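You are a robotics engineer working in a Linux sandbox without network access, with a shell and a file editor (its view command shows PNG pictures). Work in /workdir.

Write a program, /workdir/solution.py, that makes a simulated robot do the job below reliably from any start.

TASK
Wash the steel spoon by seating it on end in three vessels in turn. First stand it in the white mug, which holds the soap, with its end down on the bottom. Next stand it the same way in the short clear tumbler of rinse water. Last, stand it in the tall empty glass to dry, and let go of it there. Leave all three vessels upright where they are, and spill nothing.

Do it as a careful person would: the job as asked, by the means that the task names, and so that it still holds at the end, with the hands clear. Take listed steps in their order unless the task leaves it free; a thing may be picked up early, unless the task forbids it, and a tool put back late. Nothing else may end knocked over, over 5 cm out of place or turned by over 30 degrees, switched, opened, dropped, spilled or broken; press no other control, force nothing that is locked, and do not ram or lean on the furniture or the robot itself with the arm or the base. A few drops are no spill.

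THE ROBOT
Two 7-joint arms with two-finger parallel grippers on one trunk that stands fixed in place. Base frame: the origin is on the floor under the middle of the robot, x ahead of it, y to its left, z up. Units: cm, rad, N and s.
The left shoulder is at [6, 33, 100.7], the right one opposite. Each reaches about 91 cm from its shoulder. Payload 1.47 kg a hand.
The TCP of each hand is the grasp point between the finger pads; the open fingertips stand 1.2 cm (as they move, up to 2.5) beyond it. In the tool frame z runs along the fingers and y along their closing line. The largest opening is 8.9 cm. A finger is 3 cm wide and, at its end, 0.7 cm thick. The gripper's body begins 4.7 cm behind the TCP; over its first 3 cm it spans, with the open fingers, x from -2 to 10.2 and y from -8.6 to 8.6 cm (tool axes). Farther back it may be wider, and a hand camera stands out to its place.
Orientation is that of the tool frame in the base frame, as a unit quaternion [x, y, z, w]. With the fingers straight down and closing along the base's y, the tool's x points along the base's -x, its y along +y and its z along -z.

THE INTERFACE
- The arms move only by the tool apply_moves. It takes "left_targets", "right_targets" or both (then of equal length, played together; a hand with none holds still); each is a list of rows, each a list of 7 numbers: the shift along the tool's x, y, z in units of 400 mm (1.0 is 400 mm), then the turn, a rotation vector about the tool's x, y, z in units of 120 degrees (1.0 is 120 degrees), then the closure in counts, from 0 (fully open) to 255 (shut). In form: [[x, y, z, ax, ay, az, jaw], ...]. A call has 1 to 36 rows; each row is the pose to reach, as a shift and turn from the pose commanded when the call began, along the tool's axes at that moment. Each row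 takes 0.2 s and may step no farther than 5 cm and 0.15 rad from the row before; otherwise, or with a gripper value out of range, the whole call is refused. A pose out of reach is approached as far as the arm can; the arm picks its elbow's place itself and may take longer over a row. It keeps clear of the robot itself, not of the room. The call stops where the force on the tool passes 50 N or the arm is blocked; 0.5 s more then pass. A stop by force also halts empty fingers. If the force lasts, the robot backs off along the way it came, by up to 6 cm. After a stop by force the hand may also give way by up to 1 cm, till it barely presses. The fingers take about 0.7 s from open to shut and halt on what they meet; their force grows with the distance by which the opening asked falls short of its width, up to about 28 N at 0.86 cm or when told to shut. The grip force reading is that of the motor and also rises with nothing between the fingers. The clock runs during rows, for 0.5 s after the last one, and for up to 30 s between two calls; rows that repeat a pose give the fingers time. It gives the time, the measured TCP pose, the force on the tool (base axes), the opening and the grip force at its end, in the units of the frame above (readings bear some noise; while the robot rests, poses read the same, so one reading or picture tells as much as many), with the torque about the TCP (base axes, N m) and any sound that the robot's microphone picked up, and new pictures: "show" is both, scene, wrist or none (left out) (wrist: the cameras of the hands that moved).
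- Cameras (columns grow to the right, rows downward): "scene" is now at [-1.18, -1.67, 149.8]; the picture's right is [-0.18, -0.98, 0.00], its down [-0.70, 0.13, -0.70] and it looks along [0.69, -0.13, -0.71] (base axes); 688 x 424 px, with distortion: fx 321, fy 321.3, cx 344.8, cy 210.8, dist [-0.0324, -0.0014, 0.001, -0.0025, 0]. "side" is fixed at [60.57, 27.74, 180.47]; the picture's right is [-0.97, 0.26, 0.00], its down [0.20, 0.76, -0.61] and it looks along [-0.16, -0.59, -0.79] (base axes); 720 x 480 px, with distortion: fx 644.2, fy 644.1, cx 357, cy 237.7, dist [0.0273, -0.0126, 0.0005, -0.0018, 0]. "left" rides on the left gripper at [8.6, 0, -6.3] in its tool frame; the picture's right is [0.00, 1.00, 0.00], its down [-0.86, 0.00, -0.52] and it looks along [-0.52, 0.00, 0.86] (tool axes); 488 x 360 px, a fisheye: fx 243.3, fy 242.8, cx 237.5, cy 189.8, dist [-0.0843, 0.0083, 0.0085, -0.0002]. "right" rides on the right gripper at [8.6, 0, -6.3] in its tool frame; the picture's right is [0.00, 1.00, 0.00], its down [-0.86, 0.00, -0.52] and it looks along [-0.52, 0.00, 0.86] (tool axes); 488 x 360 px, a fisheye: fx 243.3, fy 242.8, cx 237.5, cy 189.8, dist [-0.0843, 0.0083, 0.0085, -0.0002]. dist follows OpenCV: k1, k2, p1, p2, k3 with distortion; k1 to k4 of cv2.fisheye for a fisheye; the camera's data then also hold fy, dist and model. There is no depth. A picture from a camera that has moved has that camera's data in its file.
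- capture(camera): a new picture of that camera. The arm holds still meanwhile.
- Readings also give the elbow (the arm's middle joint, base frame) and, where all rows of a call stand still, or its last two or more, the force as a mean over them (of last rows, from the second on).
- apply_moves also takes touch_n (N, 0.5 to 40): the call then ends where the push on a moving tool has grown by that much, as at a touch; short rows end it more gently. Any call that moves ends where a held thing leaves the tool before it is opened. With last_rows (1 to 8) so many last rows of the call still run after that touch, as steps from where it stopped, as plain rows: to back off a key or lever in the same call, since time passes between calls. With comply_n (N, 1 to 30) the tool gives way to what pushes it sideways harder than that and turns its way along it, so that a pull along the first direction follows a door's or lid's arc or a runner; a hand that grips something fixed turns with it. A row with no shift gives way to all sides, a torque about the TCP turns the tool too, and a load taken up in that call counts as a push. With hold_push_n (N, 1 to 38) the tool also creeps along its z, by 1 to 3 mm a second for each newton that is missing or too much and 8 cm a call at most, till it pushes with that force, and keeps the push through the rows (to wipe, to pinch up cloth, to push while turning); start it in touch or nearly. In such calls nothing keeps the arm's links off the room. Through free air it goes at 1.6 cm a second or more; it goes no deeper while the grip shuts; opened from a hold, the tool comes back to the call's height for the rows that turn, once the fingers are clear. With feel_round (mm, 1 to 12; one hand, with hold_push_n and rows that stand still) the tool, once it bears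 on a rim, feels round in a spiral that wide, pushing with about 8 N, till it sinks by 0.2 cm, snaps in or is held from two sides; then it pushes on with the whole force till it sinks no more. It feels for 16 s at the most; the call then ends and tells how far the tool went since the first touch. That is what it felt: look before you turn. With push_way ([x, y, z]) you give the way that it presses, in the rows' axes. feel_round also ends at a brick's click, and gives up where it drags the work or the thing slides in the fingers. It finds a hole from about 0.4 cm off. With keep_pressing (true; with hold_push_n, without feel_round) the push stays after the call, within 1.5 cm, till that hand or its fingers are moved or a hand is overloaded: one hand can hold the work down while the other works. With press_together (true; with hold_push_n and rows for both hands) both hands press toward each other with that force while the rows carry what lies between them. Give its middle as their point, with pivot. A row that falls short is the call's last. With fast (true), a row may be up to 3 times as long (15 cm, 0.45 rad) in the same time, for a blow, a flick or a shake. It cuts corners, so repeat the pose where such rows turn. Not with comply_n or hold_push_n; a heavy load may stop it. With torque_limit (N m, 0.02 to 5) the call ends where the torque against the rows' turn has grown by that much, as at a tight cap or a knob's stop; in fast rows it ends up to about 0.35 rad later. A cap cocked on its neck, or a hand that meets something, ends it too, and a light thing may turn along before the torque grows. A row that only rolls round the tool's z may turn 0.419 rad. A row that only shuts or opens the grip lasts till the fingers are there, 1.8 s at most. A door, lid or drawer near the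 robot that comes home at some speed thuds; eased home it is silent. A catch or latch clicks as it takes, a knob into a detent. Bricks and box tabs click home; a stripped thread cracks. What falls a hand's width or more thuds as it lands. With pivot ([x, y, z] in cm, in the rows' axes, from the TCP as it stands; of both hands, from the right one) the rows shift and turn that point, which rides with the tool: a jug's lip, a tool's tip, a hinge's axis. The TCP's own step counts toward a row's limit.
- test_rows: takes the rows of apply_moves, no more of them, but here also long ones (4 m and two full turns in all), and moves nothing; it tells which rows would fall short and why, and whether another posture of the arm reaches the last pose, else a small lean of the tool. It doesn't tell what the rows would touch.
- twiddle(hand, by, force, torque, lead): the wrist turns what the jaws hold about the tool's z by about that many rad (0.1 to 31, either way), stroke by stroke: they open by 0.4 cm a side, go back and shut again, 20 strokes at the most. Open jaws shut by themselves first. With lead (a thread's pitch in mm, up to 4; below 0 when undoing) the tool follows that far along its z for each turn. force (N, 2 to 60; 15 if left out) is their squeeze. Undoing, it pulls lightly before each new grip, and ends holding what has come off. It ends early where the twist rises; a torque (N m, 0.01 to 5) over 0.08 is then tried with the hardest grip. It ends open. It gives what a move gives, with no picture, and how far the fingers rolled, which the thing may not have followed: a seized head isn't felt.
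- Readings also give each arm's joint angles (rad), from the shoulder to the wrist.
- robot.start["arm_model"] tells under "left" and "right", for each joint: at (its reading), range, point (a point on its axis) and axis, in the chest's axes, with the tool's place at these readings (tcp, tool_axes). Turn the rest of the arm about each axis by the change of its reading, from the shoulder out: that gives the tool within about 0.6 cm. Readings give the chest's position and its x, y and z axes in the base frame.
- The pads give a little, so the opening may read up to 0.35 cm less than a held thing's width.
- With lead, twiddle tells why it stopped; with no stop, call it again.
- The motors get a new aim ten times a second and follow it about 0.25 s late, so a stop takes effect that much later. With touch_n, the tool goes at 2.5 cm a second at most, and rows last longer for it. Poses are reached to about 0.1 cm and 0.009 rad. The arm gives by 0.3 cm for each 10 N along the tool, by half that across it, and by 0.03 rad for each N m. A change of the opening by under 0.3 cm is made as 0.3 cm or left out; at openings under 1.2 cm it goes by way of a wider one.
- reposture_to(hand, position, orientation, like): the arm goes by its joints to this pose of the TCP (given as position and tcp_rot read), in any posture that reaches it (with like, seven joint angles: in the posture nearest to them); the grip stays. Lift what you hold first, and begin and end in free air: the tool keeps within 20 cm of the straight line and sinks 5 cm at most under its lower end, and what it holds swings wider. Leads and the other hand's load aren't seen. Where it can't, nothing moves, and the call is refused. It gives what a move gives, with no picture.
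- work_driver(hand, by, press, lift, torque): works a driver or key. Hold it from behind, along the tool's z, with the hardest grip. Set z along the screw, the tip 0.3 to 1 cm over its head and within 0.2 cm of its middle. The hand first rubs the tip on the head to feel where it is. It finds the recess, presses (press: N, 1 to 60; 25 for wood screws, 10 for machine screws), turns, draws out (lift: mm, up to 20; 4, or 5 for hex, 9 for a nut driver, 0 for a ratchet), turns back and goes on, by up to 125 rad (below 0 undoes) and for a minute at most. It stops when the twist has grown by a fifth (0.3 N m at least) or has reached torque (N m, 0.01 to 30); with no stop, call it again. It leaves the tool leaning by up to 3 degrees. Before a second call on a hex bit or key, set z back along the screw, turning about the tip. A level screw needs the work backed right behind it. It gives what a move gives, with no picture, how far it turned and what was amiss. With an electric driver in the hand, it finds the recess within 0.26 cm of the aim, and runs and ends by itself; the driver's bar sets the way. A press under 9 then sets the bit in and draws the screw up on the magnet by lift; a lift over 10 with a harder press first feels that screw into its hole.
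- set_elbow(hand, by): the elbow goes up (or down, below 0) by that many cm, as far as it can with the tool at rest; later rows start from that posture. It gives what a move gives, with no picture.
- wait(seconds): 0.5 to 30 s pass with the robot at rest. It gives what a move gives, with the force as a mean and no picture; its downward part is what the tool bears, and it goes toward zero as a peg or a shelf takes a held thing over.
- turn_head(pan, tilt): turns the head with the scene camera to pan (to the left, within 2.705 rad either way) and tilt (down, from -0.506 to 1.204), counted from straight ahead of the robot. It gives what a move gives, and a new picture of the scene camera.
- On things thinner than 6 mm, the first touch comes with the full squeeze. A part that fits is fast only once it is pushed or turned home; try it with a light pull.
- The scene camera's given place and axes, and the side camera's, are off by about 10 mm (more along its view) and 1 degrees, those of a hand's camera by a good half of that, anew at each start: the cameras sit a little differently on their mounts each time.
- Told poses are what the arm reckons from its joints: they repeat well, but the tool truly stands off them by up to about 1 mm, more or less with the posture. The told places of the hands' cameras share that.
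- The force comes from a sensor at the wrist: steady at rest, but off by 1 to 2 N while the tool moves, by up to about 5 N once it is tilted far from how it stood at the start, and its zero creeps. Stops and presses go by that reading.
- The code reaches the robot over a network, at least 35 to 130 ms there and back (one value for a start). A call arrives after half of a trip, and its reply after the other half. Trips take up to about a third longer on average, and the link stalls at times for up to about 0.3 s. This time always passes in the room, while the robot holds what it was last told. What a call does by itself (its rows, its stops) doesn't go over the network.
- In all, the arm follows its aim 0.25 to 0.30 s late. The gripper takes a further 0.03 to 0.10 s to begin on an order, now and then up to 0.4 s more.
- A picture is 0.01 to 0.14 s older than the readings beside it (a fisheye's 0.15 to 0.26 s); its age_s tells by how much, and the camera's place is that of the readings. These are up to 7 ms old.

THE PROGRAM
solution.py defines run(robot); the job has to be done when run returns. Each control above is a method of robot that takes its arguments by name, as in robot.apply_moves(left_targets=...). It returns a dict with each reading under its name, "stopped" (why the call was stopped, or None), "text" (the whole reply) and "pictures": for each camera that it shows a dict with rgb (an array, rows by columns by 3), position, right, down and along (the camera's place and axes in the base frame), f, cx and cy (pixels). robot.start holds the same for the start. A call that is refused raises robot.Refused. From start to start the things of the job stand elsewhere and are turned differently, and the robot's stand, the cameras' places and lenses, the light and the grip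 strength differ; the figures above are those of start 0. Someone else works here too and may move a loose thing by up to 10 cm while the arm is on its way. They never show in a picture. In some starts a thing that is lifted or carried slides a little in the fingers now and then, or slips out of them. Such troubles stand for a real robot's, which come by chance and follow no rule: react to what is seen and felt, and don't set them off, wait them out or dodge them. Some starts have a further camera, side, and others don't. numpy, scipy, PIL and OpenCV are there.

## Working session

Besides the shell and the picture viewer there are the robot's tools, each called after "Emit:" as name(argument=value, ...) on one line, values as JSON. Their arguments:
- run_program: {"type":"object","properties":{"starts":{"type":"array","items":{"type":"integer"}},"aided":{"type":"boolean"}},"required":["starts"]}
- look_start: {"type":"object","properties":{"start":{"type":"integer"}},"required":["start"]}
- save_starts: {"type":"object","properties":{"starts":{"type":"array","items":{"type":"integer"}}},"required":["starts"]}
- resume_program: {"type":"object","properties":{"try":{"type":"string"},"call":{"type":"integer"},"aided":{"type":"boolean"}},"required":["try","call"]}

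Start 0 reads:
time: 0.0
left_position: [32.02, -0.42, 125.62]
left_tcp_rot: [0.001, 1.0, 0.0, 0.0]
left_wrist_force: [0.0, 0.0, 0.0]
left_ft_torque: [0.0, 0.0, 0.0]
left_finger_gap: 8.88
left_grasp_force: 0.0
left_joint angles: [0.735, 0.033, 0.182, 1.138, -0.007, 1.97, -2.229]
left_elbow: [9.91, 28.2, 129.8]
right_position: [21.87, -23.42, 131.4]
right_tcp_rot: [0.002, 1.0, 0.0, 0.001]
right_wrist_force: [0.0, 0.0, 0.0]
right_ft_torque: [0.0, 0.0, 0.0]
right_finger_gap: 8.88
right_grasp_force: 0.1
right_joint angles: [1.023, -0.571, -0.18, 1.431, -0.127, 2.269, -2.349]
right_elbow: [0.79, -43.32, 128.2]
chest position: [0.01, -0.0, 100.71]
chest axes: [[1.0, -0.0004, 0.0], [0.0004, 1.0, 0.0], [0.0, 0.0, 1.0]]
head pan, tilt: [-0.183, 0.789]
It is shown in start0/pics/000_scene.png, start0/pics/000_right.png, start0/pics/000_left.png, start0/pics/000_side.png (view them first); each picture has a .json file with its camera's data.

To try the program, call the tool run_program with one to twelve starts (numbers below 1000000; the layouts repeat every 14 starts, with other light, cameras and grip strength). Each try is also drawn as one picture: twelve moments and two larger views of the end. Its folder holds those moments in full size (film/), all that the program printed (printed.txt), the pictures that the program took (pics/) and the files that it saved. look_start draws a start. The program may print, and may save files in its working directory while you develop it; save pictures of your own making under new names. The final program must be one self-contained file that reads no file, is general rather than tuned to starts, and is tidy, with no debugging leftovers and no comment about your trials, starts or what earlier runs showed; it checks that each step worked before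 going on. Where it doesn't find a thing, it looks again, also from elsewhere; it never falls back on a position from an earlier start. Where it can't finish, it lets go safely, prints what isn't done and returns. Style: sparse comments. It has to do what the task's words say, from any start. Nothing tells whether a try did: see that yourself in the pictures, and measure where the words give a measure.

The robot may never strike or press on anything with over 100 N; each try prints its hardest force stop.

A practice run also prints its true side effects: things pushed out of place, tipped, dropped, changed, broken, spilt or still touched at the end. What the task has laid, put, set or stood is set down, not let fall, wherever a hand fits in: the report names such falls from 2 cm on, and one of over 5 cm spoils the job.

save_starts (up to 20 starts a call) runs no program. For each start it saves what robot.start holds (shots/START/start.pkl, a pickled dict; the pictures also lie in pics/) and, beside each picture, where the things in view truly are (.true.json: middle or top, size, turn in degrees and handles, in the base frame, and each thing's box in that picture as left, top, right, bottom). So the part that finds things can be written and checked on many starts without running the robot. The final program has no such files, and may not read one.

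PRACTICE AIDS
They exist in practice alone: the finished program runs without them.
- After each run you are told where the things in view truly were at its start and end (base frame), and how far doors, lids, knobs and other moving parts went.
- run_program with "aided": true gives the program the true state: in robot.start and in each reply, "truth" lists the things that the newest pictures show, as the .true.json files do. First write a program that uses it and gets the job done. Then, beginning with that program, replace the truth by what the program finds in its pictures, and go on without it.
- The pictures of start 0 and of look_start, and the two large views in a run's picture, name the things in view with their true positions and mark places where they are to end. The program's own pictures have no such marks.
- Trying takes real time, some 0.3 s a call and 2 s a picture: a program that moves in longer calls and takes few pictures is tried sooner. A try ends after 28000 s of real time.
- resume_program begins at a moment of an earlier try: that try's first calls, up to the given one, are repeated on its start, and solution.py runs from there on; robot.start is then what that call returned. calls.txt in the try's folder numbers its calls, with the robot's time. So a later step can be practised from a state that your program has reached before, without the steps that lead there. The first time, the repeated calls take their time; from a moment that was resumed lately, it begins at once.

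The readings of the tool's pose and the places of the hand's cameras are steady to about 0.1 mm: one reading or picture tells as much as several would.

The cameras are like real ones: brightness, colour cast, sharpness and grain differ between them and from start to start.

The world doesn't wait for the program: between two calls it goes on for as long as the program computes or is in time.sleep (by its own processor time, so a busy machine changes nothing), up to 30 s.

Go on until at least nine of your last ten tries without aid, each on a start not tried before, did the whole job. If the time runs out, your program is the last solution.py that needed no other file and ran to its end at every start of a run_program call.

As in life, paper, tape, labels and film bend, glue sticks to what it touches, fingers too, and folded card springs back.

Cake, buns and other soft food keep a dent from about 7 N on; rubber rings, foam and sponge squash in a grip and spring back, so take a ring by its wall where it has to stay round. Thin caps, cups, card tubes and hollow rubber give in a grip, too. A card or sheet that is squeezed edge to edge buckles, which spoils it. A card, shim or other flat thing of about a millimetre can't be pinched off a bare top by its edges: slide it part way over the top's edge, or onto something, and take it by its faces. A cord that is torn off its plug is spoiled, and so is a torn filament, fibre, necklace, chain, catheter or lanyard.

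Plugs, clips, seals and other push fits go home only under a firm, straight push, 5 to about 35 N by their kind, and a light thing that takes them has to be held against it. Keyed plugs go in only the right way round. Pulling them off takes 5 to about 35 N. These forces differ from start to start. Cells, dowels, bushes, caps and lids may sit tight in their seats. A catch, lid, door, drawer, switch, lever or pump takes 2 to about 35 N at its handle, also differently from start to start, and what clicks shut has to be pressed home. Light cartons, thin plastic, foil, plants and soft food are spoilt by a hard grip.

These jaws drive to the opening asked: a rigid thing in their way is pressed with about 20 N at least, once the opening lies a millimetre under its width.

```bash
cd /workdir; ls -laR . | head -50; cat start0/pics/*.json; nproc; free -g; python3 -c "import cv2,scipy,numpy,sys;print(cv2.__version__,scipy.__version__,numpy.__version__,sys.version)"
```

```text
.:
total 16
drwxr-xr-x  4 agent agent 4096 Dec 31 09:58 .
drwxr-xr-x 22 root  root  4096 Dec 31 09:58 ..
drwxr-xr-x  2 agent agent 4096 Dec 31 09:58 pics
drwxr-xr-x  3 agent agent 4096 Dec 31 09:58 start0

./pics:
total 8
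drwxr-xr-x 2 agent agent 4096 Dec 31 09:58 .
drwxr-xr-x 4 agent agent 4096 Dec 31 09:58 ..

./start0:
total 12
drwxr-xr-x 3 agent agent 4096 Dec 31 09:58 .
drwxr-xr-x 4 agent agent 4096 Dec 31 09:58 ..
drwxr-xr-x 2 agent agent 4096 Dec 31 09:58 pics

./start0/pics:
total 1532
drwxr-xr-x 2 agent agent   4096 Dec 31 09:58 .
drwxr-xr-x 3 agent agent   4096 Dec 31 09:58 ..
-rw-r--r-- 1 agent agent    271 Jan  1  1970 000_left.json
-rw-r--r-- 1 agent agent 285433 Jan  1  1970 000_left.png
-rw-r--r-- 1 agent agent    271 Jan  1  1970 000_right.json
-rw-r--r-- 1 agent agent 234536 Jan  1  1970 000_right.png
-rw-r--r-- 1 agent agent    273 Jan  1  1970 000_scene.json
-rw-r--r-- 1 agent agent 425354 Jan  1  1970 000_scene.png
-rw-r--r-- 1 agent agent    273 Jan  1  1970 000_side.json
-rw-r--r-- 1 agent agent 593296 Jan  1  1970 000_side.png
{"position": [23.45, -0.51, 131.84], "right": [0.0013, 1.0, -0.0003], "down": [0.8557, -0.001, 0.5174], "along": [0.5174, -0.0009, -0.8557], "f": 243.3, "cx": 237.5, "cy": 189.8, "fy": 242.8, "dist": [-0.0843, 0.0083, 0.0085, -0.0002], "model": "fisheye", "age_s": 0.182}{"position": [13.31, -23.37, 137.75], "right": [0.003, 1.0, 0.0004], "down": [0.8551, -0.0028, 0.5185], "along": [0.5185, -0.0013, -0.8551], "f": 243.3, "cx": 237.5, "cy": 189.8, "fy": 242.8, "dist": [-0.0843, 0.0083, 0.0085, -0.0002], "model": "fisheye", "age_s": 0.206}{"position": [-1.18, -1.67, 149.8], "right": [-0.1823, -0.9832, 0.0], "down": [-0.6981, 0.1295, -0.7042], "along": [0.6924, -0.1284, -0.71], "f": 321.0, "cx": 344.8, "cy": 210.8, "fy": 321.3, "dist": [-0.0324, -0.0014, 0.001, -0.0025, 0], "model": "radial", "age_s": 0.043}{"position": [60.57, 27.74, 180.47], "right": [-0.9659, 0.259, 0.0], "down": [0.2044, 0.762, -0.6145], "along": [-0.1592, -0.5935, -0.7889], "f":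 644.2, "cx": 357.0, "cy": 237.7, "fy": 644.1, "dist": [0.0273, -0.0126, 0.0005, -0.0018, 0], "model": "radial", "age_s": 0.038}2
               total        used        free      shared  buff/cache   available
Mem:               3           0           3           0           0           3
Swap:              0           0           0
4.12.0 1.16.1 2.3.5 3.13.15 (main, Aug  5 2026, 12:25:43) [GCC 15.3.0]
```

View /workdir/start0/pics/000_scene.png

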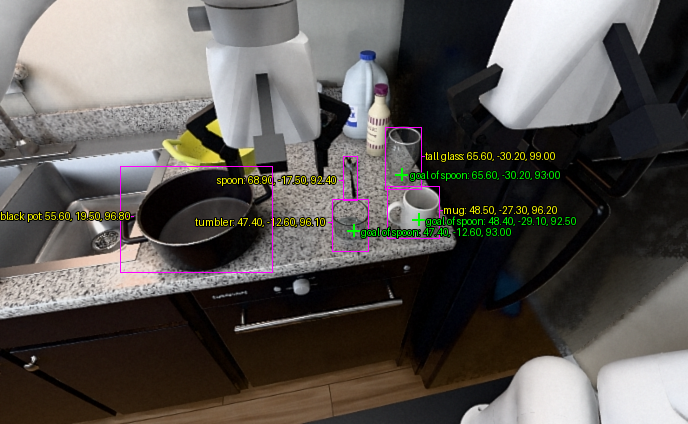

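View /workdir/start0/pics/000_right.png

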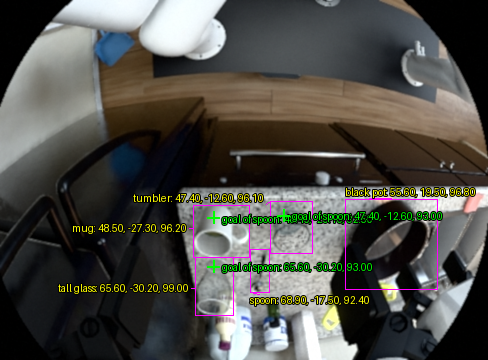

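View /workdir/start0/pics/000_left.png

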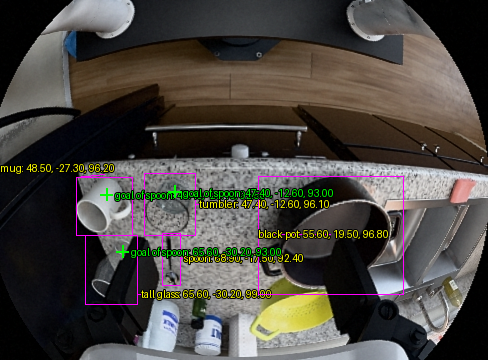

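View /workdir/start0/pics/000_side.png

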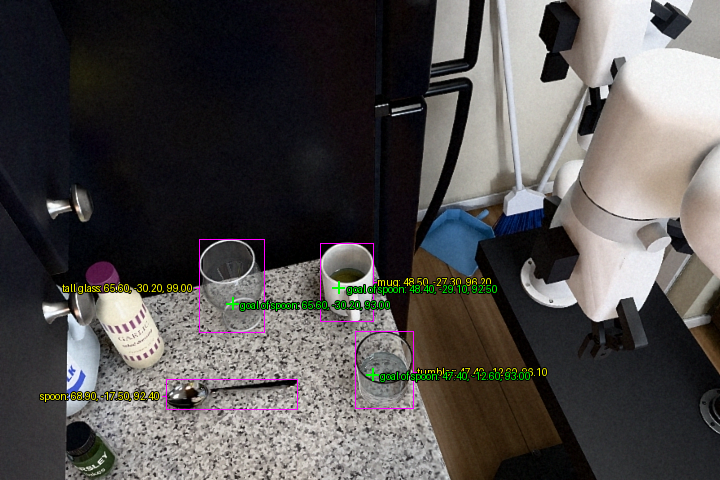

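Emit:
save_starts(starts=[0,1,2,3,4,5,6,7,8,9,10,11,12,13,14,15,16,17,18,19])

```text
shots/0: start.pkl, pics/000_scene.true.json, pics/000_right.true.json, pics/000_left.true.json, pics/000_side.true.json
shots/1: start.pkl, pics/000_scene.true.json, pics/000_right.true.json, pics/000_left.true.json, pics/000_side.true.json
shots/2: start.pkl, pics/000_scene.true.json, pics/000_right.true.json, pics/000_left.true.json, pics/000_side.true.json
shots/3: start.pkl, pics/000_scene.true.json, pics/000_right.true.json, pics/000_left.true.json, pics/000_side.true.json
shots/4: start.pkl, pics/000_scene.true.json, pics/000_right.true.json, pics/000_left.true.json, pics/000_side.true.json
shots/5: start.pkl, pics/000_scene.true.json, pics/000_right.true.json, pics/000_left.true.json, pics/000_side.true.json
shots/6: start.pkl, pics/000_scene.true.json, pics/000_right.true.json, pics/000_left.true.json, pics/000_side.true.json
shots/7: start.pkl, pics/000_scene.true.json, pics/000_right.true.json, pics/000_left.true.json, pics/000_side.true.json
shots/8: start.pkl, pics/000_scene.true.json, pics/000_right.true.json, pics/000_left.true.json, pics/000_side.true.json
shots/9: start.pkl, pics/000_scene.true.json, pics/000_right.true.json, pics/000_left.true.json, pics/000_side.true.json
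shots/10: start.pkl, pics/000_scene.true.json, pics/000_right.true.json, pics/000_left.true.json, pics/000_side.true.json
shots/11: start.pkl, pics/000_scene.true.json, pics/000_right.true.json, pics/000_left.true.json, pics/000_side.true.json
shots/12: start.pkl, pics/000_scene.true.json, pics/000_right.true.json, pics/000_left.true.json, pics/000_side.true.json
shots/13: start.pkl, pics/000_scene.true.json, pics/000_right.true.json, pics/000_left.true.json, pics/000_side.true.json
shots/14: start.pkl, pics/000_scene.true.json, pics/000_right.true.json, pics/000_left.true.json, pics/000_side.true.json
shots/15: start.pkl, pics/000_scene.true.json, pics/000_right.true.json, pics/000_left.true.json, pics/000_side.true.json
shots/16: start.pkl, pics/000_scene.true.json, pics/000_right.true.json, pics/000_left.true.json, pics/000_side.true.json
shots/17: start.pkl, pics/000_scene.true.json, pics/000_right.true.json, pics/000_left.true.json, pics/000_side.true.json
shots/18: start.pkl, pics/000_scene.true.json, pics/000_right.true.json, pics/000_left.true.json, pics/000_side.true.json
shots/19: start.pkl, pics/000_scene.true.json, pics/000_right.true.json, pics/000_left.true.json, pics/000_side.true.json
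```

```bash
cd /workdir; ls shots/0 shots/0/pics; cat shots/0/pics/000_scene.true.json; echo; python3 -c "
import pickle,pprint
s=pickle.load(open('shots/0/start.pkl','rb'))
for k,v in s.items():
    if k=='pictures':
        for c,p in v.items(): print(c,{a:(b if a!='rgb' else b.shape) for a,b in p.items()})
    else: print(k, repr(v))
"; pip list 2>/dev/null; which gcc g++
```

```text
shots/0:
pics
start.pkl

shots/0/pics:
000_left.json
000_left.png
000_left.true.json
000_right.json
000_right.png
000_right.true.json
000_scene.json
000_scene.png
000_scene.true.json
000_side.json
000_side.png
000_side.true.json
{"time_s": 0.0, "things": [{"name": "spoon", "centre": [68.9, -17.5, 92.4], "size": [18.9, 3.9, 1.8], "yaw": -6.0, "tilt": 0, "foot_top_z": [91.5, 93.3], "handles": [[66.3, -17.3, 92.3]], "box": [343, 156, 357, 200]}, {"name": "mug", "centre": [48.5, -27.3, 96.2], "size": [11.6, 7.8, 9.5], "yaw": 85.0, "tilt": 0, "foot_top_z": [91.5, 101.0], "handles": [[49.0, -22.0, 97.0]], "box": [387, 186, 439, 238]}, {"name": "tumbler", "centre": [47.4, -12.6, 96.1], "size": [8.0, 7.8, 9.2], "yaw": -142.0, "tilt": 0, "foot_top_z": [91.5, 100.7], "box": [332, 199, 368, 251]}, {"name": "tall glass", "centre": [65.6, -30.2, 99.0], "size": [9.2, 9.0, 15.0], "yaw": 143.0, "tilt": 0, "foot_top_z": [91.5, 106.5], "box": [385, 127, 421, 189]}, {"name": "black pot", "centre": [55.6, 19.5, 96.8], "size": [24.6, 32.9, 10.6], "yaw": -163.0, "tilt": 0, "foot_top_z": [91.5, 102.1], "handles": [[51.2, 34.0, 100.2], [60.0, 4.9, 100.2]], "box": [120, 166, 272, 272]}]}
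stopped None
text 'time: 0.0\nleft_position: [32.02, -0.42, 125.62]\nleft_tcp_rot: [0.001, 1.0, 0.0, 0.0]\nleft_wrist_force: [0.0, 0.0, 0.0]\nleft_ft_torque: [0.0, 0.0, 0.0]\nleft_finger_gap: 8.88\nleft_grasp_force: 0.0\nleft_joint angles: [0.735, 0.033, 0.182, 1.138, -0.007, 1.97, -2.229]\nleft_elbow: [9.91, 28.2, 129.8]\nright_position: [21.87, -23.42, 131.4]\nright_tcp_rot: [0.002, 1.0, 0.0, 0.001]\nright_wrist_force: [0.0, 0.0, 0.0]\nright_ft_torque: [0.0, 0.0, 0.0]\nright_finger_gap: 8.88\nright_grasp_force: 0.1\nright_joint angles: [1.023, -0.571, -0.18, 1.431, -0.127, 2.269, -2.349]\nright_elbow: [0.79, -43.32, 128.2]\nchest position: [0.01, -0.0, 100.71]\nchest axes: [[1.0, -0.0004, 0.0], [0.0004, 1.0, 0.0], [0.0, 0.0, 1.0]]\nhead pan, tilt: [-0.183, 0.789]'
time 0.0
left_position [32.02, -0.42, 125.62]
left_tcp_rot [0.001, 1.0, 0.0, 0.0]
left_wrist_force [0.0, 0.0, 0.0]
left_ft_torque [0.0, 0.0, 0.0]
left_finger_gap 8.88
left_grasp_force 0.0
left_joint angles [0.735, 0.033, 0.182, 1.138, -0.007, 1.97, -2.229]
left_elbow [9.91, 28.2, 129.8]
right_position [21.87, -23.42, 131.4]
right_tcp_rot [0.002, 1.0, 0.0, 0.001]
right_wrist_force [0.0, 0.0, 0.0]
right_ft_torque [0.0, 0.0, 0.0]
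right_finger_gap 8.88
right_grasp_force 0.1
right_joint angles [1.023, -0.571, -0.18, 1.431, -0.127, 2.269, -2.349]
right_elbow [0.79, -43.32, 128.2]
chest position [0.01, -0.0, 100.71]
chest axes [[1.0, -0.0004, 0.0], [0.0004, 1.0, 0.0], [0.0, 0.0, 1.0]]
head pan, tilt [-0.183, 0.789]
scene {'position': array([ -1.18,  -1.67, 149.8 ]), 'right': array([-0.1823, -0.9832,  0.    ]), 'down': array([-0.6981,  0.1295, -0.7042]), 'along': array([ 0.6924, -0.1284, -0.71  ]), 'f': 321.0, 'cx': 344.8, 'cy': 210.8, 'fy': 321.3, 'dist': array([-0.0324, -0.0014,  0.001 , -0.0025,  0.    ]), 'model': 'radial', 'age_s': 0.043, 'rgb': (424, 688, 3)}
right {'position': array([ 13.31, -23.37, 137.75]), 'right': array([3.e-03, 1.e+00, 4.e-04]), 'down': array([ 0.8551, -0.0028,  0.5185]), 'along': array([ 0.5185, -0.0013, -0.8551]), 'f': 243.3, 'cx': 237.5, 'cy': 189.8, 'fy': 242.8, 'dist': array([-0.0843,  0.0083,  0.0085, -0.0002]), 'model': 'fisheye', 'age_s': 0.206, 'rgb': (360, 488, 3)}
left {'position': array([ 23.45,  -0.51, 131.84]), 'right': array([ 1.3e-03,  1.0e+00, -3.0e-04]), 'down': array([ 0.8557, -0.001 ,  0.5174]), 'along': array([ 0.5174, -0.0009, -0.8557]), 'f': 243.3, 'cx': 237.5, 'cy': 189.8, 'fy': 242.8, 'dist': array([-0.0843,  0.0083,  0.0085, -0.0002]), 'model': 'fisheye', 'age_s': 0.182, 'rgb': (360, 488, 3)}
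side {'position': array([ 60.57,  27.74, 180.47]), 'right': array([-0.9659,  0.259 ,  0.    ]), 'down': array([ 0.2044,  0.762 , -0.6145]), 'along': array([-0.1592, -0.5935, -0.7889]), 'f': 644.2, 'cx': 357.0, 'cy': 237.7, 'fy': 644.1, 'dist': array([ 0.0273, -0.0126,  0.0005, -0.0018,  0.    ]), 'model': 'radial', 'age_s': 0.038, 'rgb': (480, 720, 3)}
arm_model {'left': {'at': [0.73513, 0.03403, 0.18151, 1.13708, -0.00663, 1.97083, -2.22844], 'range': [[-3.05433, 3.05433], [-2.02458, 2.05949], [-3.05433, 3.05433], [-0.05236, 3.15905], [-3.05433, 3.05433], [-1.65806, 3.10669], [-3.05433, 3.05433]], 'point': [[6.0, 33.0, 0.0], [6.0, 33.0, 0.0], [6.74, 32.33, 29.28], [9.93, 28.17, 29.11], [27.39, 5.61, 49.59], [27.39, 5.61, 49.59], [32.03, -0.41, 39.89]], 'axis': [[0.0, 0.0, -1.0], [0.6706, 0.7418, 0.0], [-0.0252, 0.0228, -0.9994], [0.7935, 0.6086, -0.0061], [-0.5624, 0.7293, -0.3897], [0.7919, 0.6106, 0.0], [-0.0002, 0.0003, 1.0]], 'slides': [False, False, False, False, False, False, False], 'tcp': [32.03, -0.41, 24.91], 'tool_axes': [[-1.0, 0.0007, -0.0002], [0.0007, 1.0, -0.0003], [0.0002, -0.0003, -1.0]]}, 'right': {'at': [1.02329, -0.57002, -0.17925, 1.43082, -0.12654, 2.26823, -2.34886], 'range': [[-3.05433, 3.05433], [-2.02458, 2.05949], [-3.05433, 3.05433], [-0.05236, 3.15905], [-3.05433, 3.05433], [-1.65806, 3.10669], [-3.05433, 3.05433]], 'point': [[6.0, -33.0, 0.0], [6.0, -33.0, 0.0], [-2.23, -46.5, 24.67], [0.83, -43.27, 27.45], [16.49, -28.84, 55.37], [16.49, -28.84, 55.37], [21.85, -23.43, 45.68]], 'axis': [[0.0, 0.0, 1.0], [-0.8538, 0.5205, 0.0], [-0.2809, -0.4608, 0.8419], [-0.762, 0.6404, 0.0962], [0.5385, 0.5442, 0.6433], [-0.7105, 0.7037, -0.0005], [0.0012, 0.0006, -1.0]], 'slides': [False, False, False, False, False, False, False], 'tcp': [21.87, -23.42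, 30.7], 'tool_axes': [[-1.0, 0.0024, -0.0012], [0.0024, 1.0, 0.0006], [0.0012, 0.0006, -1.0]]}}which: no gcc in (/usr/local/sbin:/usr/local/bin:/usr/sbin:/usr/bin:/sbin:/bin)
which: no g++ in (/usr/local/sbin:/usr/local/bin:/usr/sbin:/usr/bin:/sbin:/bin)
```

```bash
cd /workdir; python3 -c "
import json,glob,pickle
for i in range(20):
    T={}
    for f in glob.glob(f'shots/{i}/pics/*.true.json'):
        d=json.load(open(f))
        for t in (d if isinstance(d,list) else d['things']): T[t['name']]=t
    s=pickle.load(open(f'shots/{i}/start.pkl','rb'))
    print(i,s['left_position'],s['right_position'])
    for k,t in sorted(T.items()): print('   ',{a:b for a,b in t.items() if 'box' not in a})
" | cut -c1-250 | head -60
```

```text
0 [32.02, -0.42, 125.62] [21.87, -23.42, 131.4]
    {'name': 'black pot', 'centre': [55.6, 19.5, 96.8], 'size': [24.6, 32.9, 10.6], 'yaw': -163.0, 'tilt': 0, 'foot_top_z': [91.5, 102.1], 'handles': [[51.2, 34.0, 100.2], [60.0, 4.9, 100.2]]}
    {'name': 'mug', 'centre': [48.5, -27.3, 96.2], 'size': [11.6, 7.8, 9.5], 'yaw': 85.0, 'tilt': 0, 'foot_top_z': [91.5, 101.0], 'handles': [[49.0, -22.0, 97.0]]}
    {'name': 'spoon', 'centre': [68.9, -17.5, 92.4], 'size': [18.9, 3.9, 1.8], 'yaw': -6.0, 'tilt': 0, 'foot_top_z': [91.5, 93.3], 'handles': [[66.3, -17.3, 92.3]]}
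    {'name': 'tall glass', 'centre': [65.6, -30.2, 99.0], 'size': [9.2, 9.0, 15.0], 'yaw': 143.0, 'tilt': 0, 'foot_top_z': [91.5, 106.5]}
    {'name': 'tumbler', 'centre': [47.4, -12.6, 96.1], 'size': [8.0, 7.8, 9.2], 'yaw': -142.0, 'tilt': 0, 'foot_top_z': [91.5, 100.7]}
1 [32.06, -0.3, 125.61] [25.23, -29.94, 125.59]
    {'name': 'black pot', 'centre': [55.6, 14.5, 96.8], 'size': [24.6, 32.9, 10.6], 'yaw': -163.0, 'tilt': 0, 'foot_top_z': [91.5, 102.1], 'handles': [[51.2, 29.0, 100.2], [60.0, -0.1, 100.2]]}
    {'name': 'mug', 'centre': [48.6, -31.1, 96.2], 'size': [11.6, 7.8, 9.5], 'yaw': 97.0, 'tilt': 0, 'foot_top_z': [91.5, 101.0], 'handles': [[47.9, -25.8, 97.0]]}
    {'name': 'spoon', 'centre': [62.0, -9.0, 92.4], 'size': [18.9, 3.9, 1.8], 'yaw': 180.0, 'tilt': 0, 'foot_top_z': [91.5, 93.3], 'handles': [[64.6, -9.0, 92.3]]}
    {'name': 'tall glass', 'centre': [64.2, -36.8, 99.0], 'size': [9.2, 9.0, 15.0], 'yaw': 179.0, 'tilt': 0, 'foot_top_z': [91.5, 106.5]}
    {'name': 'tumbler', 'centre': [54.5, -17.5, 96.1], 'size': [8.0, 7.8, 9.2], 'yaw': -70.0, 'tilt': 0, 'foot_top_z': [91.5, 100.7]}
2 [38.94, 3.69, 127.96] [31.58, -23.15, 125.63]
    {'name': 'black pot', 'centre': [60.6, 19.5, 96.8], 'size': [24.6, 32.9, 10.6], 'yaw': -163.0, 'tilt': 0, 'foot_top_z': [91.5, 102.1], 'handles': [[56.2, 34.0, 100.2], [65.0, 4.9, 100.2]]}
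    {'name': 'mug', 'centre': [69.2, -33.1, 96.2], 'size': [11.6, 7.8, 9.5], 'yaw': -13.0, 'tilt': 0, 'foot_top_z': [91.5, 101.0], 'handles': [[74.4, -34.4, 97.0]]}
    {'name': 'spoon', 'centre': [67.0, -4.0, 92.4], 'size': [18.9, 3.9, 1.8], 'yaw': 180.0, 'tilt': 0, 'foot_top_z': [91.5, 93.3], 'handles': [[69.6, -4.0, 92.3]]}
    {'name': 'tall glass', 'centre': [75.8, -13.6, 99.0], 'size': [9.2, 9.0, 15.0], 'yaw': -122.0, 'tilt': 0, 'foot_top_z': [91.5, 106.5]}
    {'name': 'tumbler', 'centre': [59.9, -20.3, 96.1], 'size': [8.0, 7.8, 9.2], 'yaw': -9.0, 'tilt': 0, 'foot_top_z': [91.5, 100.7]}
3 [29.42, 12.73, 129.34] [36.38, -14.48, 125.58]
    {'name': 'freezer door', 'centre': [51.3, -49.9, 143.8], 'handles': [[40.0, -20.7, 131.3]], 'moves': 'turns', 'axis': [0.0, 0.0, 1.0], 'pivot': [48.5, -83.0, 0.0], 'now': 0.0, 'shut_open': [0.0, 78.0]}
    {'name': 'mug', 'centre': [67.7, -9.8, 96.2], 'size': [11.6, 7.8, 9.5], 'yaw': -5.0, 'tilt': 0, 'foot_top_z': [91.5, 101.0], 'handles': [[73.0, -10.2, 97.0]]}
    {'name': 'spoon', 'centre': [82.3, 14.1, 92.4], 'size': [18.9, 3.9, 1.8], 'yaw': -173.0, 'tilt': 0, 'foot_top_z': [91.5, 93.3], 'handles': [[84.9, 14.4, 92.3]]}
    {'name': 'tall glass', 'centre': [82.8, 2.4, 99.0], 'size': [9.2, 9.0, 15.0], 'yaw': 53.0, 'tilt': 0, 'foot_top_z': [91.5, 106.5]}
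    {'name': 'tumbler', 'centre': [64.2, 10.2, 96.1], 'size': [8.0, 7.8, 9.2], 'yaw': -94.0, 'tilt': 0, 'foot_top_z': [91.5, 100.7]}
4 [31.98, 0.43, 125.6] [20.98, -24.25, 134.73]
    {'name': 'black pot', 'centre': [50.6, 14.5, 96.8], 'size': [24.6, 32.9, 10.6], 'yaw': -163.0, 'tilt': 0, 'foot_top_z': [91.5, 102.1], 'handles': [[46.2, 29.0, 100.2], [55.0, -0.1, 100.2]]}
    {'name': 'mug', 'centre': [51.3, -37.1, 96.2], 'size': [11.6, 7.8, 9.5], 'yaw': 101.0, 'tilt': 0, 'foot_top_z': [91.5, 101.0], 'handles': [[50.3, -31.8, 97.0]]}
    {'name': 'spoon', 'centre': [65.4, -23.5, 92.4], 'size': [18.9, 3.9, 1.8], 'yaw': -13.0, 'tilt': 0, 'foot_top_z': [91.5, 93.3], 'handles': [[62.8, -22.9, 92.3]]}
    {'name': 'tall glass', 'centre': [64.8, -35.2, 99.0], 'size': [9.2, 9.0, 15.0], 'yaw': 157.0, 'tilt': 0, 'foot_top_z': [91.5, 106.5]}
    {'name': 'tumbler', 'centre': [44.7, -13.1, 96.1], 'size': [8.0, 7.8, 9.2], 'yaw': 27.0, 'tilt': 0, 'foot_top_z': [91.5, 100.7]}
5 [31.49, 5.97, 125.58] [30.85, -24.13, 125.62]
    {'name': 'black pot', 'centre': [55.6, 19.5, 96.8], 'size': [24.6, 32.9, 10.6], 'yaw': -163.0, 'tilt': 0, 'foot_top_z': [91.5, 102.1], 'handles': [[51.2, 34.0, 100.2], [60.0, 4.9, 100.2]]}
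    {'name': 'mug', 'centre': [62.1, -33.5, 96.2], 'size': [11.6, 7.8, 9.5], 'yaw': -19.0, 'tilt': 0, 'foot_top_z': [91.5, 101.0], 'handles': [[67.2, -35.2, 97.0]]}
    {'name': 'spoon', 'centre': [62.0, -4.0, 92.4], 'size': [18.9, 3.9, 1.8], 'yaw': 180.0, 'tilt': 0, 'foot_top_z': [91.5, 93.3], 'handles': [[64.6, -4.0, 92.3]]}
    {'name': 'tall glass', 'centre': [71.0, -13.8, 99.0], 'size': [9.2, 9.0, 15.0], 'yaw': 174.0, 'tilt': 0, 'foot_top_z': [91.5, 106.5]}
    {'name': 'tumbler', 'centre': [56.1, -19.6, 96.1], 'size': [8.0, 7.8, 9.2], 'yaw': 170.0, 'tilt': 0, 'foot_top_z': [91.5, 100.7]}
6 [46.07, 3.84, 125.52] [23.45, -21.82, 133.73]
    {'name': 'black pot', 'centre': [55.6, 14.5, 96.8], 'size': [24.6, 32.9, 10.6], 'yaw': -163.0, 'tilt': 0, 'foot_top_z': [91.5, 102.1], 'handles': [[51.2, 29.0, 100.2], [60.0, -0.1, 100.2]]}
    {'name': 'mug', 'centre': [51.4, -35.3, 96.2], 'size': [11.6, 7.8, 9.5], 'yaw': 7.0, 'tilt': 0, 'foot_top_z': [91.5, 101.0], 'handles': [[56.7, -34.6, 97.0]]}
    {'name': 'spoon', 'centre': [62.0, -9.0, 92.4], 'size': [18.9, 3.9, 1.8], 'yaw': 180.0, 'tilt': 0, 'foot_top_z': [91.5, 93.3], 'handles': [[64.6, -9.0, 92.3]]}
    {'name': 'tall glass', 'centre': [67.7, -29.8, 99.0], 'size': [9.2, 9.0, 15.0], 'yaw': 114.0, 'tilt': 0, 'foot_top_z': [91.5, 106.5]}
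    {'name': 'tumbler', 'centre': [53.2, -20.0, 96.1], 'size': [8.0, 7.8, 9.2], 'yaw': 96.0, 'tilt': 0, 'foot_top_z': [91.5, 100.7]}
7 [32.06, 1.47, 125.61] [28.18, -27.17, 125.61]
    {'name': 'black pot', 'centre': [55.6, 19.5, 96.8], 'size': [24.6, 32.9, 10.6], 'yaw': -163.0, 'tilt': 0, 'foot_top_z': [91.5, 102.1], 'handles': [[51.2, 34.0, 100.2], [60.0, 4.9, 100.2]]}
    {'name': 'mug', 'centre': [53.7, -32.9, 96.2], 'size': [11.6, 7.8, 9.5], 'yaw': 132.0, 'tilt': 0, 'foot_top_z': [91.5, 101.0], 'handles': [[50.1, -28.9, 97.0]]}
    {'name': 'spoon', 'centre': [62.0, -4.0, 92.4], 'size': [18.9, 3.9, 1.8], 'yaw': 180.0, 'tilt': 0, 'foot_top_z': [91.5, 93.3], 'handles': [[64.6, -4.0, 92.3]]}
    {'name': 'tall glass', 'centre': [77.2, -15.6, 99.0], 'size': [9.2, 9.0, 15.0], 'yaw': 6.0, 'tilt': 0, 'foot_top_z': [91.5, 106.5]}
    {'name': 'tumbler', 'centre': [56.8, -18.8, 96.1], 'size': [8.0, 7.8, 9.2], 'yaw': -145.0, 'tilt': 0, 'foot_top_z': [91.5, 100.7]}
8 [46.09, 3.68, 125.51] [26.83, -28.51, 125.6]
    {'name': 'black pot', 'centre': [60.6, 14.5, 96.8], 'size': [24.6, 32.9, 10.6], 'yaw': -163.0, 'tilt': 0, 'foot_top_z': [91.5, 102.1], 'handles': [[56.2, 29.0, 100.2], [65.0, -0.1, 100.2]]}
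    {'name': 'mug', 'centre': [60.1, -37.8, 96.2], 'size': [11.6, 7.8, 9.5], 'yaw': 34.0, 'tilt': 0, 'foot_top_z': [91.5, 101.0], 'handles': [[64.5, -34.8, 97.0]]}
    {'name': 'spoon', 'centre': [67.0, -9.0, 92.4], 'size': [18.9, 3.9, 1.8], 'yaw': 180.0, 'tilt': 0, 'foot_top_z': [91.5, 93.3], 'handles': [[69.6, -9.0, 92.3]]}
    {'name': 'tall glass', 'centre': [71.8, -23.3, 99.0], 'size': [9.2, 9.0, 15.0], 'yaw': 10.0, 'tilt': 0, 'foot_top_z': [91.5, 106.5]}
    {'name': 'tumbler', 'centre': [54.2, -20.6, 96.1], 'size': [8.0, 7.8, 9.2], 'yaw': -173.0, 'tilt': 0, 'foot_top_z': [91.5, 100.7]}
9 [32.01, -1.45, 125.63] [33.89, -31.51, 125.66]
    {'name': 'black pot', 'centre': [55.6, 14.5, 96.8], 'size': [24.6, 32.9, 10.6], 'yaw': -163.0, 'tilt': 0, 'foot_top_z': [91.5, 102.1], 'handles': [[51.2, 29.0, 100.2], [60.0, 0.0, 100.2]]}
    {'name': 'mug', 'centre': [49.5, -34.9, 96.2], 'size': [11.6, 7.8, 9.5], 'yaw': 72.0, 'tilt': 0, 'foot_top_z': [91.5, 101.0], 'handles': [[51.1, -29.8, 97.0]]}
    {'name': 'spoon', 'centre': [71.7, -9.7, 92.4], 'size': [18.9, 3.9, 1.8], 'yaw': 0.0, 'tilt': 0, 'foot_top_z': [91.5, 93.3], 'handles': [[69.1, -9.7, 92.3]]}
    {'name': 'tall glass', 'centre': [63.5, -34.1, 99.0], 'size': [9.2, 9.0, 15.0], 'yaw': 121.0, 'tilt': 0, 'foot_top_z': [91.5, 106.5]}
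    {'name': 'tumbler', 'centre': [56.2, -20.8, 96.1], 'size': [8.0, 7.8, 9.2], 'yaw': -136.0, 'tilt': 0, 'foot_top_z': [91.5, 100.7]}
```

```bash
cd /workdir; mkdir -p dev; cat > dev/common.py <<'E'
import json,glob,pickle,numpy as np
def truth(i):
    T={}
    for f in glob.glob(f'/workdir/shots/{i}/pics/*.true.json'):
        for t in json.load(open(f))['things']: T[t['name']]=t
    return T
def start(i): return pickle.load(open(f'/workdir/shots/{i}/start.pkl','rb'))
E
cd dev; python3 -c "
from common import *
for i in range(20):
    T=truth(i); s=start(i)
    print(i,list(s['pictures']),s['head pan, tilt'],s['chest position'],s['left_position'],s['right_position'])
    print('    ',' | '.join(f'{k} {t[\"centre\"]} {t.get(\"yaw\")}' for k,t in sorted(T.items())))
import cv2
for g in range(3):
    ims=[cv2.putText(np.ascontiguousarray(start(i)['pictures']['scene']['rgb'][:,:,::-1]),str(i),(10,30),0,1,(0,255,0),2) for i in range(g*6,g*6+6)]
    cv2.imwrite(f'm{g}.png',np.vstack([np.hstack(ims[j:j+2]) for j in (0,2,4)]))
"; python3 -m pip list 2>/dev/null; ls /usr/local/lib/python3.13/site-packages
```

```text
0 ['scene', 'right', 'left', 'side'] [-0.183, 0.789] [0.01, -0.0, 100.71] [32.02, -0.42, 125.62] [21.87, -23.42, 131.4]
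     black pot [55.6, 19.5, 96.8] -163.0 | mug [48.5, -27.3, 96.2] 85.0 | spoon [68.9, -17.5, 92.4] -6.0 | tall glass [65.6, -30.2, 99.0] 143.0 | tumbler [47.4, -12.6, 96.1] -142.0
1 ['scene', 'right', 'left', 'side'] [-0.227, 0.504] [0.02, 0.0, 100.71] [32.06, -0.3, 125.61] [25.23, -29.94, 125.59]
     black pot [55.6, 14.5, 96.8] -163.0 | mug [48.6, -31.1, 96.2] 97.0 | spoon [62.0, -9.0, 92.4] 180.0 | tall glass [64.2, -36.8, 99.0] 179.0 | tumbler [54.5, -17.5, 96.1] -70.0
2 ['scene', 'right', 'left', 'side'] [-0.433, 0.819] [0.01, -0.01, 100.71] [38.94, 3.69, 127.96] [31.58, -23.15, 125.63]
     black pot [60.6, 19.5, 96.8] -163.0 | mug [69.2, -33.1, 96.2] -13.0 | spoon [67.0, -4.0, 92.4] 180.0 | tall glass [75.8, -13.6, 99.0] -122.0 | tumbler [59.9, -20.3, 96.1] -9.0
3 ['scene', 'right', 'left', 'side'] [-0.227, 0.548] [-0.0, -0.0, 100.7] [29.42, 12.73, 129.34] [36.38, -14.48, 125.58]
     freezer door [51.3, -49.9, 143.8] None | mug [67.7, -9.8, 96.2] -5.0 | spoon [82.3, 14.1, 92.4] -173.0 | tall glass [82.8, 2.4, 99.0] 53.0 | tumbler [64.2, 10.2, 96.1] -94.0
4 ['scene', 'right', 'left', 'side'] [-0.216, 0.757] [0.0, -0.0, 100.7] [31.98, 0.43, 125.6] [20.98, -24.25, 134.73]
     black pot [50.6, 14.5, 96.8] -163.0 | mug [51.3, -37.1, 96.2] 101.0 | spoon [65.4, -23.5, 92.4] -13.0 | tall glass [64.8, -35.2, 99.0] 157.0 | tumbler [44.7, -13.1, 96.1] 27.0
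5 ['scene', 'right', 'left', 'side'] [-0.52, 0.686] [-0.01, 0.0, 100.71] [31.49, 5.97, 125.58] [30.85, -24.13, 125.62]
     black pot [55.6, 19.5, 96.8] -163.0 | mug [62.1, -33.5, 96.2] -19.0 | spoon [62.0, -4.0, 92.4] 180.0 | tall glass [71.0, -13.8, 99.0] 174.0 | tumbler [56.1, -19.6, 96.1] 170.0
6 ['scene', 'right', 'left', 'side'] [-0.595, 0.517] [0.01, -0.0, 100.7] [46.07, 3.84, 125.52] [23.45, -21.82, 133.73]
     black pot [55.6, 14.5, 96.8] -163.0 | mug [51.4, -35.3, 96.2] 7.0 | spoon [62.0, -9.0, 92.4] 180.0 | tall glass [67.7, -29.8, 99.0] 114.0 | tumbler [53.2, -20.0, 96.1] 96.0
7 ['scene', 'right', 'left', 'side'] [-0.379, 0.773] [-0.0, -0.01, 100.7] [32.06, 1.47, 125.61] [28.18, -27.17, 125.61]
     black pot [55.6, 19.5, 96.8] -163.0 | mug [53.7, -32.9, 96.2] 132.0 | spoon [62.0, -4.0, 92.4] 180.0 | tall glass [77.2, -15.6, 99.0] 6.0 | tumbler [56.8, -18.8, 96.1] -145.0
8 ['scene', 'right', 'left', 'side'] [-0.466, 0.618] [-0.01, 0.01, 100.72] [46.09, 3.68, 125.51] [26.83, -28.51, 125.6]
     black pot [60.6, 14.5, 96.8] -163.0 | mug [60.1, -37.8, 96.2] 34.0 | spoon [67.0, -9.0, 92.4] 180.0 | tall glass [71.8, -23.3, 99.0] 10.0 | tumbler [54.2, -20.6, 96.1] -173.0
9 ['scene', 'right', 'left', 'side'] [-0.363, 0.557] [0.01, 0.01, 100.72] [32.01, -1.45, 125.63] [33.89, -31.51, 125.66]
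     black pot [55.6, 14.5, 96.8] -163.0 | mug [49.5, -34.9, 96.2] 72.0 | spoon [71.7, -9.7, 92.4] 0.0 | tall glass [63.5, -34.1, 99.0] 121.0 | tumbler [56.2, -20.8, 96.1] -136.0
10 ['scene', 'right', 'left', 'side'] [-0.182, 0.593] [0.01, -0.01, 100.71] [45.93, 5.85, 125.6] [32.58, -21.69, 128.32]
     black pot [60.6, 19.5, 96.8] -163.0 | mug [53.7, -24.6, 96.2] -106.0 | spoon [66.0, -5.1, 92.4] 2.0 | tall glass [73.8, -16.7, 99.0] 146.0 | tumbler [50.5, -6.5, 96.1] 88.0
11 ['scene', 'right', 'left', 'side'] [-0.225, 0.63] [0.01, -0.01, 100.68] [31.73, 4.99, 125.61] [27.6, -27.88, 130.63]
     black pot [55.6, 19.5, 96.8] -163.0 | mug [63.6, -31.5, 96.2] -63.0 | spoon [56.5, -8.3, 92.4] -179.0 | tall glass [74.4, -17.7, 99.0] -88.0 | tumbler [56.3, -17.7, 96.1] -114.0
12 ['scene', 'right', 'left', 'side'] [-0.286, 0.703] [-0.01, 0.0, 100.69] [31.18, 7.34, 125.6] [24.78, -20.28, 131.45]
     black pot [55.6, 19.5, 96.8] -163.0 | mug [59.6, -30.8, 96.2] -176.0 | spoon [62.0, -4.0, 92.4] 180.0 | tall glass [68.3, -14.4, 99.0] -48.0 | tumbler [54.1, -17.0, 96.1] -166.0
13 ['scene', 'right', 'left', 'side'] [-0.527, 0.641] [-0.0, -0.01, 100.71] [32.08, 0.1, 125.54] [28.09, -36.83, 129.55]
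     black pot [50.6, 14.5, 96.8] -163.0 | mug [53.4, -33.4, 96.2] -98.0 | spoon [57.0, -9.0, 92.4] 180.0 | tall glass [58.4, -19.7, 99.0] 169.0 | tumbler [40.3, -36.5, 96.1] -84.0
14 ['scene', 'right', 'left', 'side'] [-0.592, 0.703] [0.0, -0.0, 100.68] [31.94, -1.99, 128.04] [25.44, -29.81, 125.59]
     mug [48.5, -27.3, 96.2] 85.0 | spoon [68.9, -17.5, 92.4] -6.0 | tall glass [65.6, -30.2, 99.0] 143.0 | tumbler [47.4, -12.6, 96.1] -142.0
15 ['scene', 'right', 'left', 'side'] [-0.33, 0.634] [-0.0, -0.0, 100.69] [31.91, -2.5, 125.58] [21.62, -23.57, 133.54]
     black pot [55.6, 14.5, 96.8] -163.0 | mug [48.6, -31.1, 96.2] 97.0 | spoon [62.0, -9.0, 92.4] 180.0 | tall glass [64.2, -36.8, 99.0] 179.0 | tumbler [54.5, -17.5, 96.1] -70.0
16 ['scene', 'right', 'left', 'side'] [-0.276, 0.665] [-0.0, -0.0, 100.7] [31.28, 7.0, 129.57] [30.42, -24.71, 125.58]
     mug [69.2, -33.1, 96.2] -13.0 | spoon [67.0, -4.0, 92.4] 180.0 | tall glass [75.8, -13.6, 99.0] -122.0 | tumbler [59.9, -20.3, 96.1] -9.0
17 ['scene', 'right', 'left', 'side'] [0.265, 0.515] [-0.0, -0.01, 100.71] [36.11, 15.05, 125.67] [30.27, -10.55, 125.61]
     mug [67.7, -9.8, 96.2] -5.0 | spoon [82.3, 14.1, 92.4] -173.0 | tall glass [82.8, 2.4, 99.0] 53.0 | tumbler [64.2, 10.2, 96.1] -94.0
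18 ['scene', 'right', 'left', 'side'] [-0.428, 0.785] [-0.01, -0.01, 100.7] [39.15, 1.9, 128.03] [27.35, -28.05, 129.35]
     black pot [50.6, 14.5, 96.8] -163.0 | mug [51.4, -37.0, 96.2] 101.0 | spoon [65.4, -23.5, 92.4] -13.0 | tall glass [64.8, -35.2, 99.0] 158.0 | tumbler [44.7, -13.1, 96.1] 27.0
19 ['scene', 'right', 'left', 'side'] [-0.063, 0.634] [-0.0, -0.02, 100.7] [38.79, 5.3, 125.59] [28.08, -27.3, 129.24]
```

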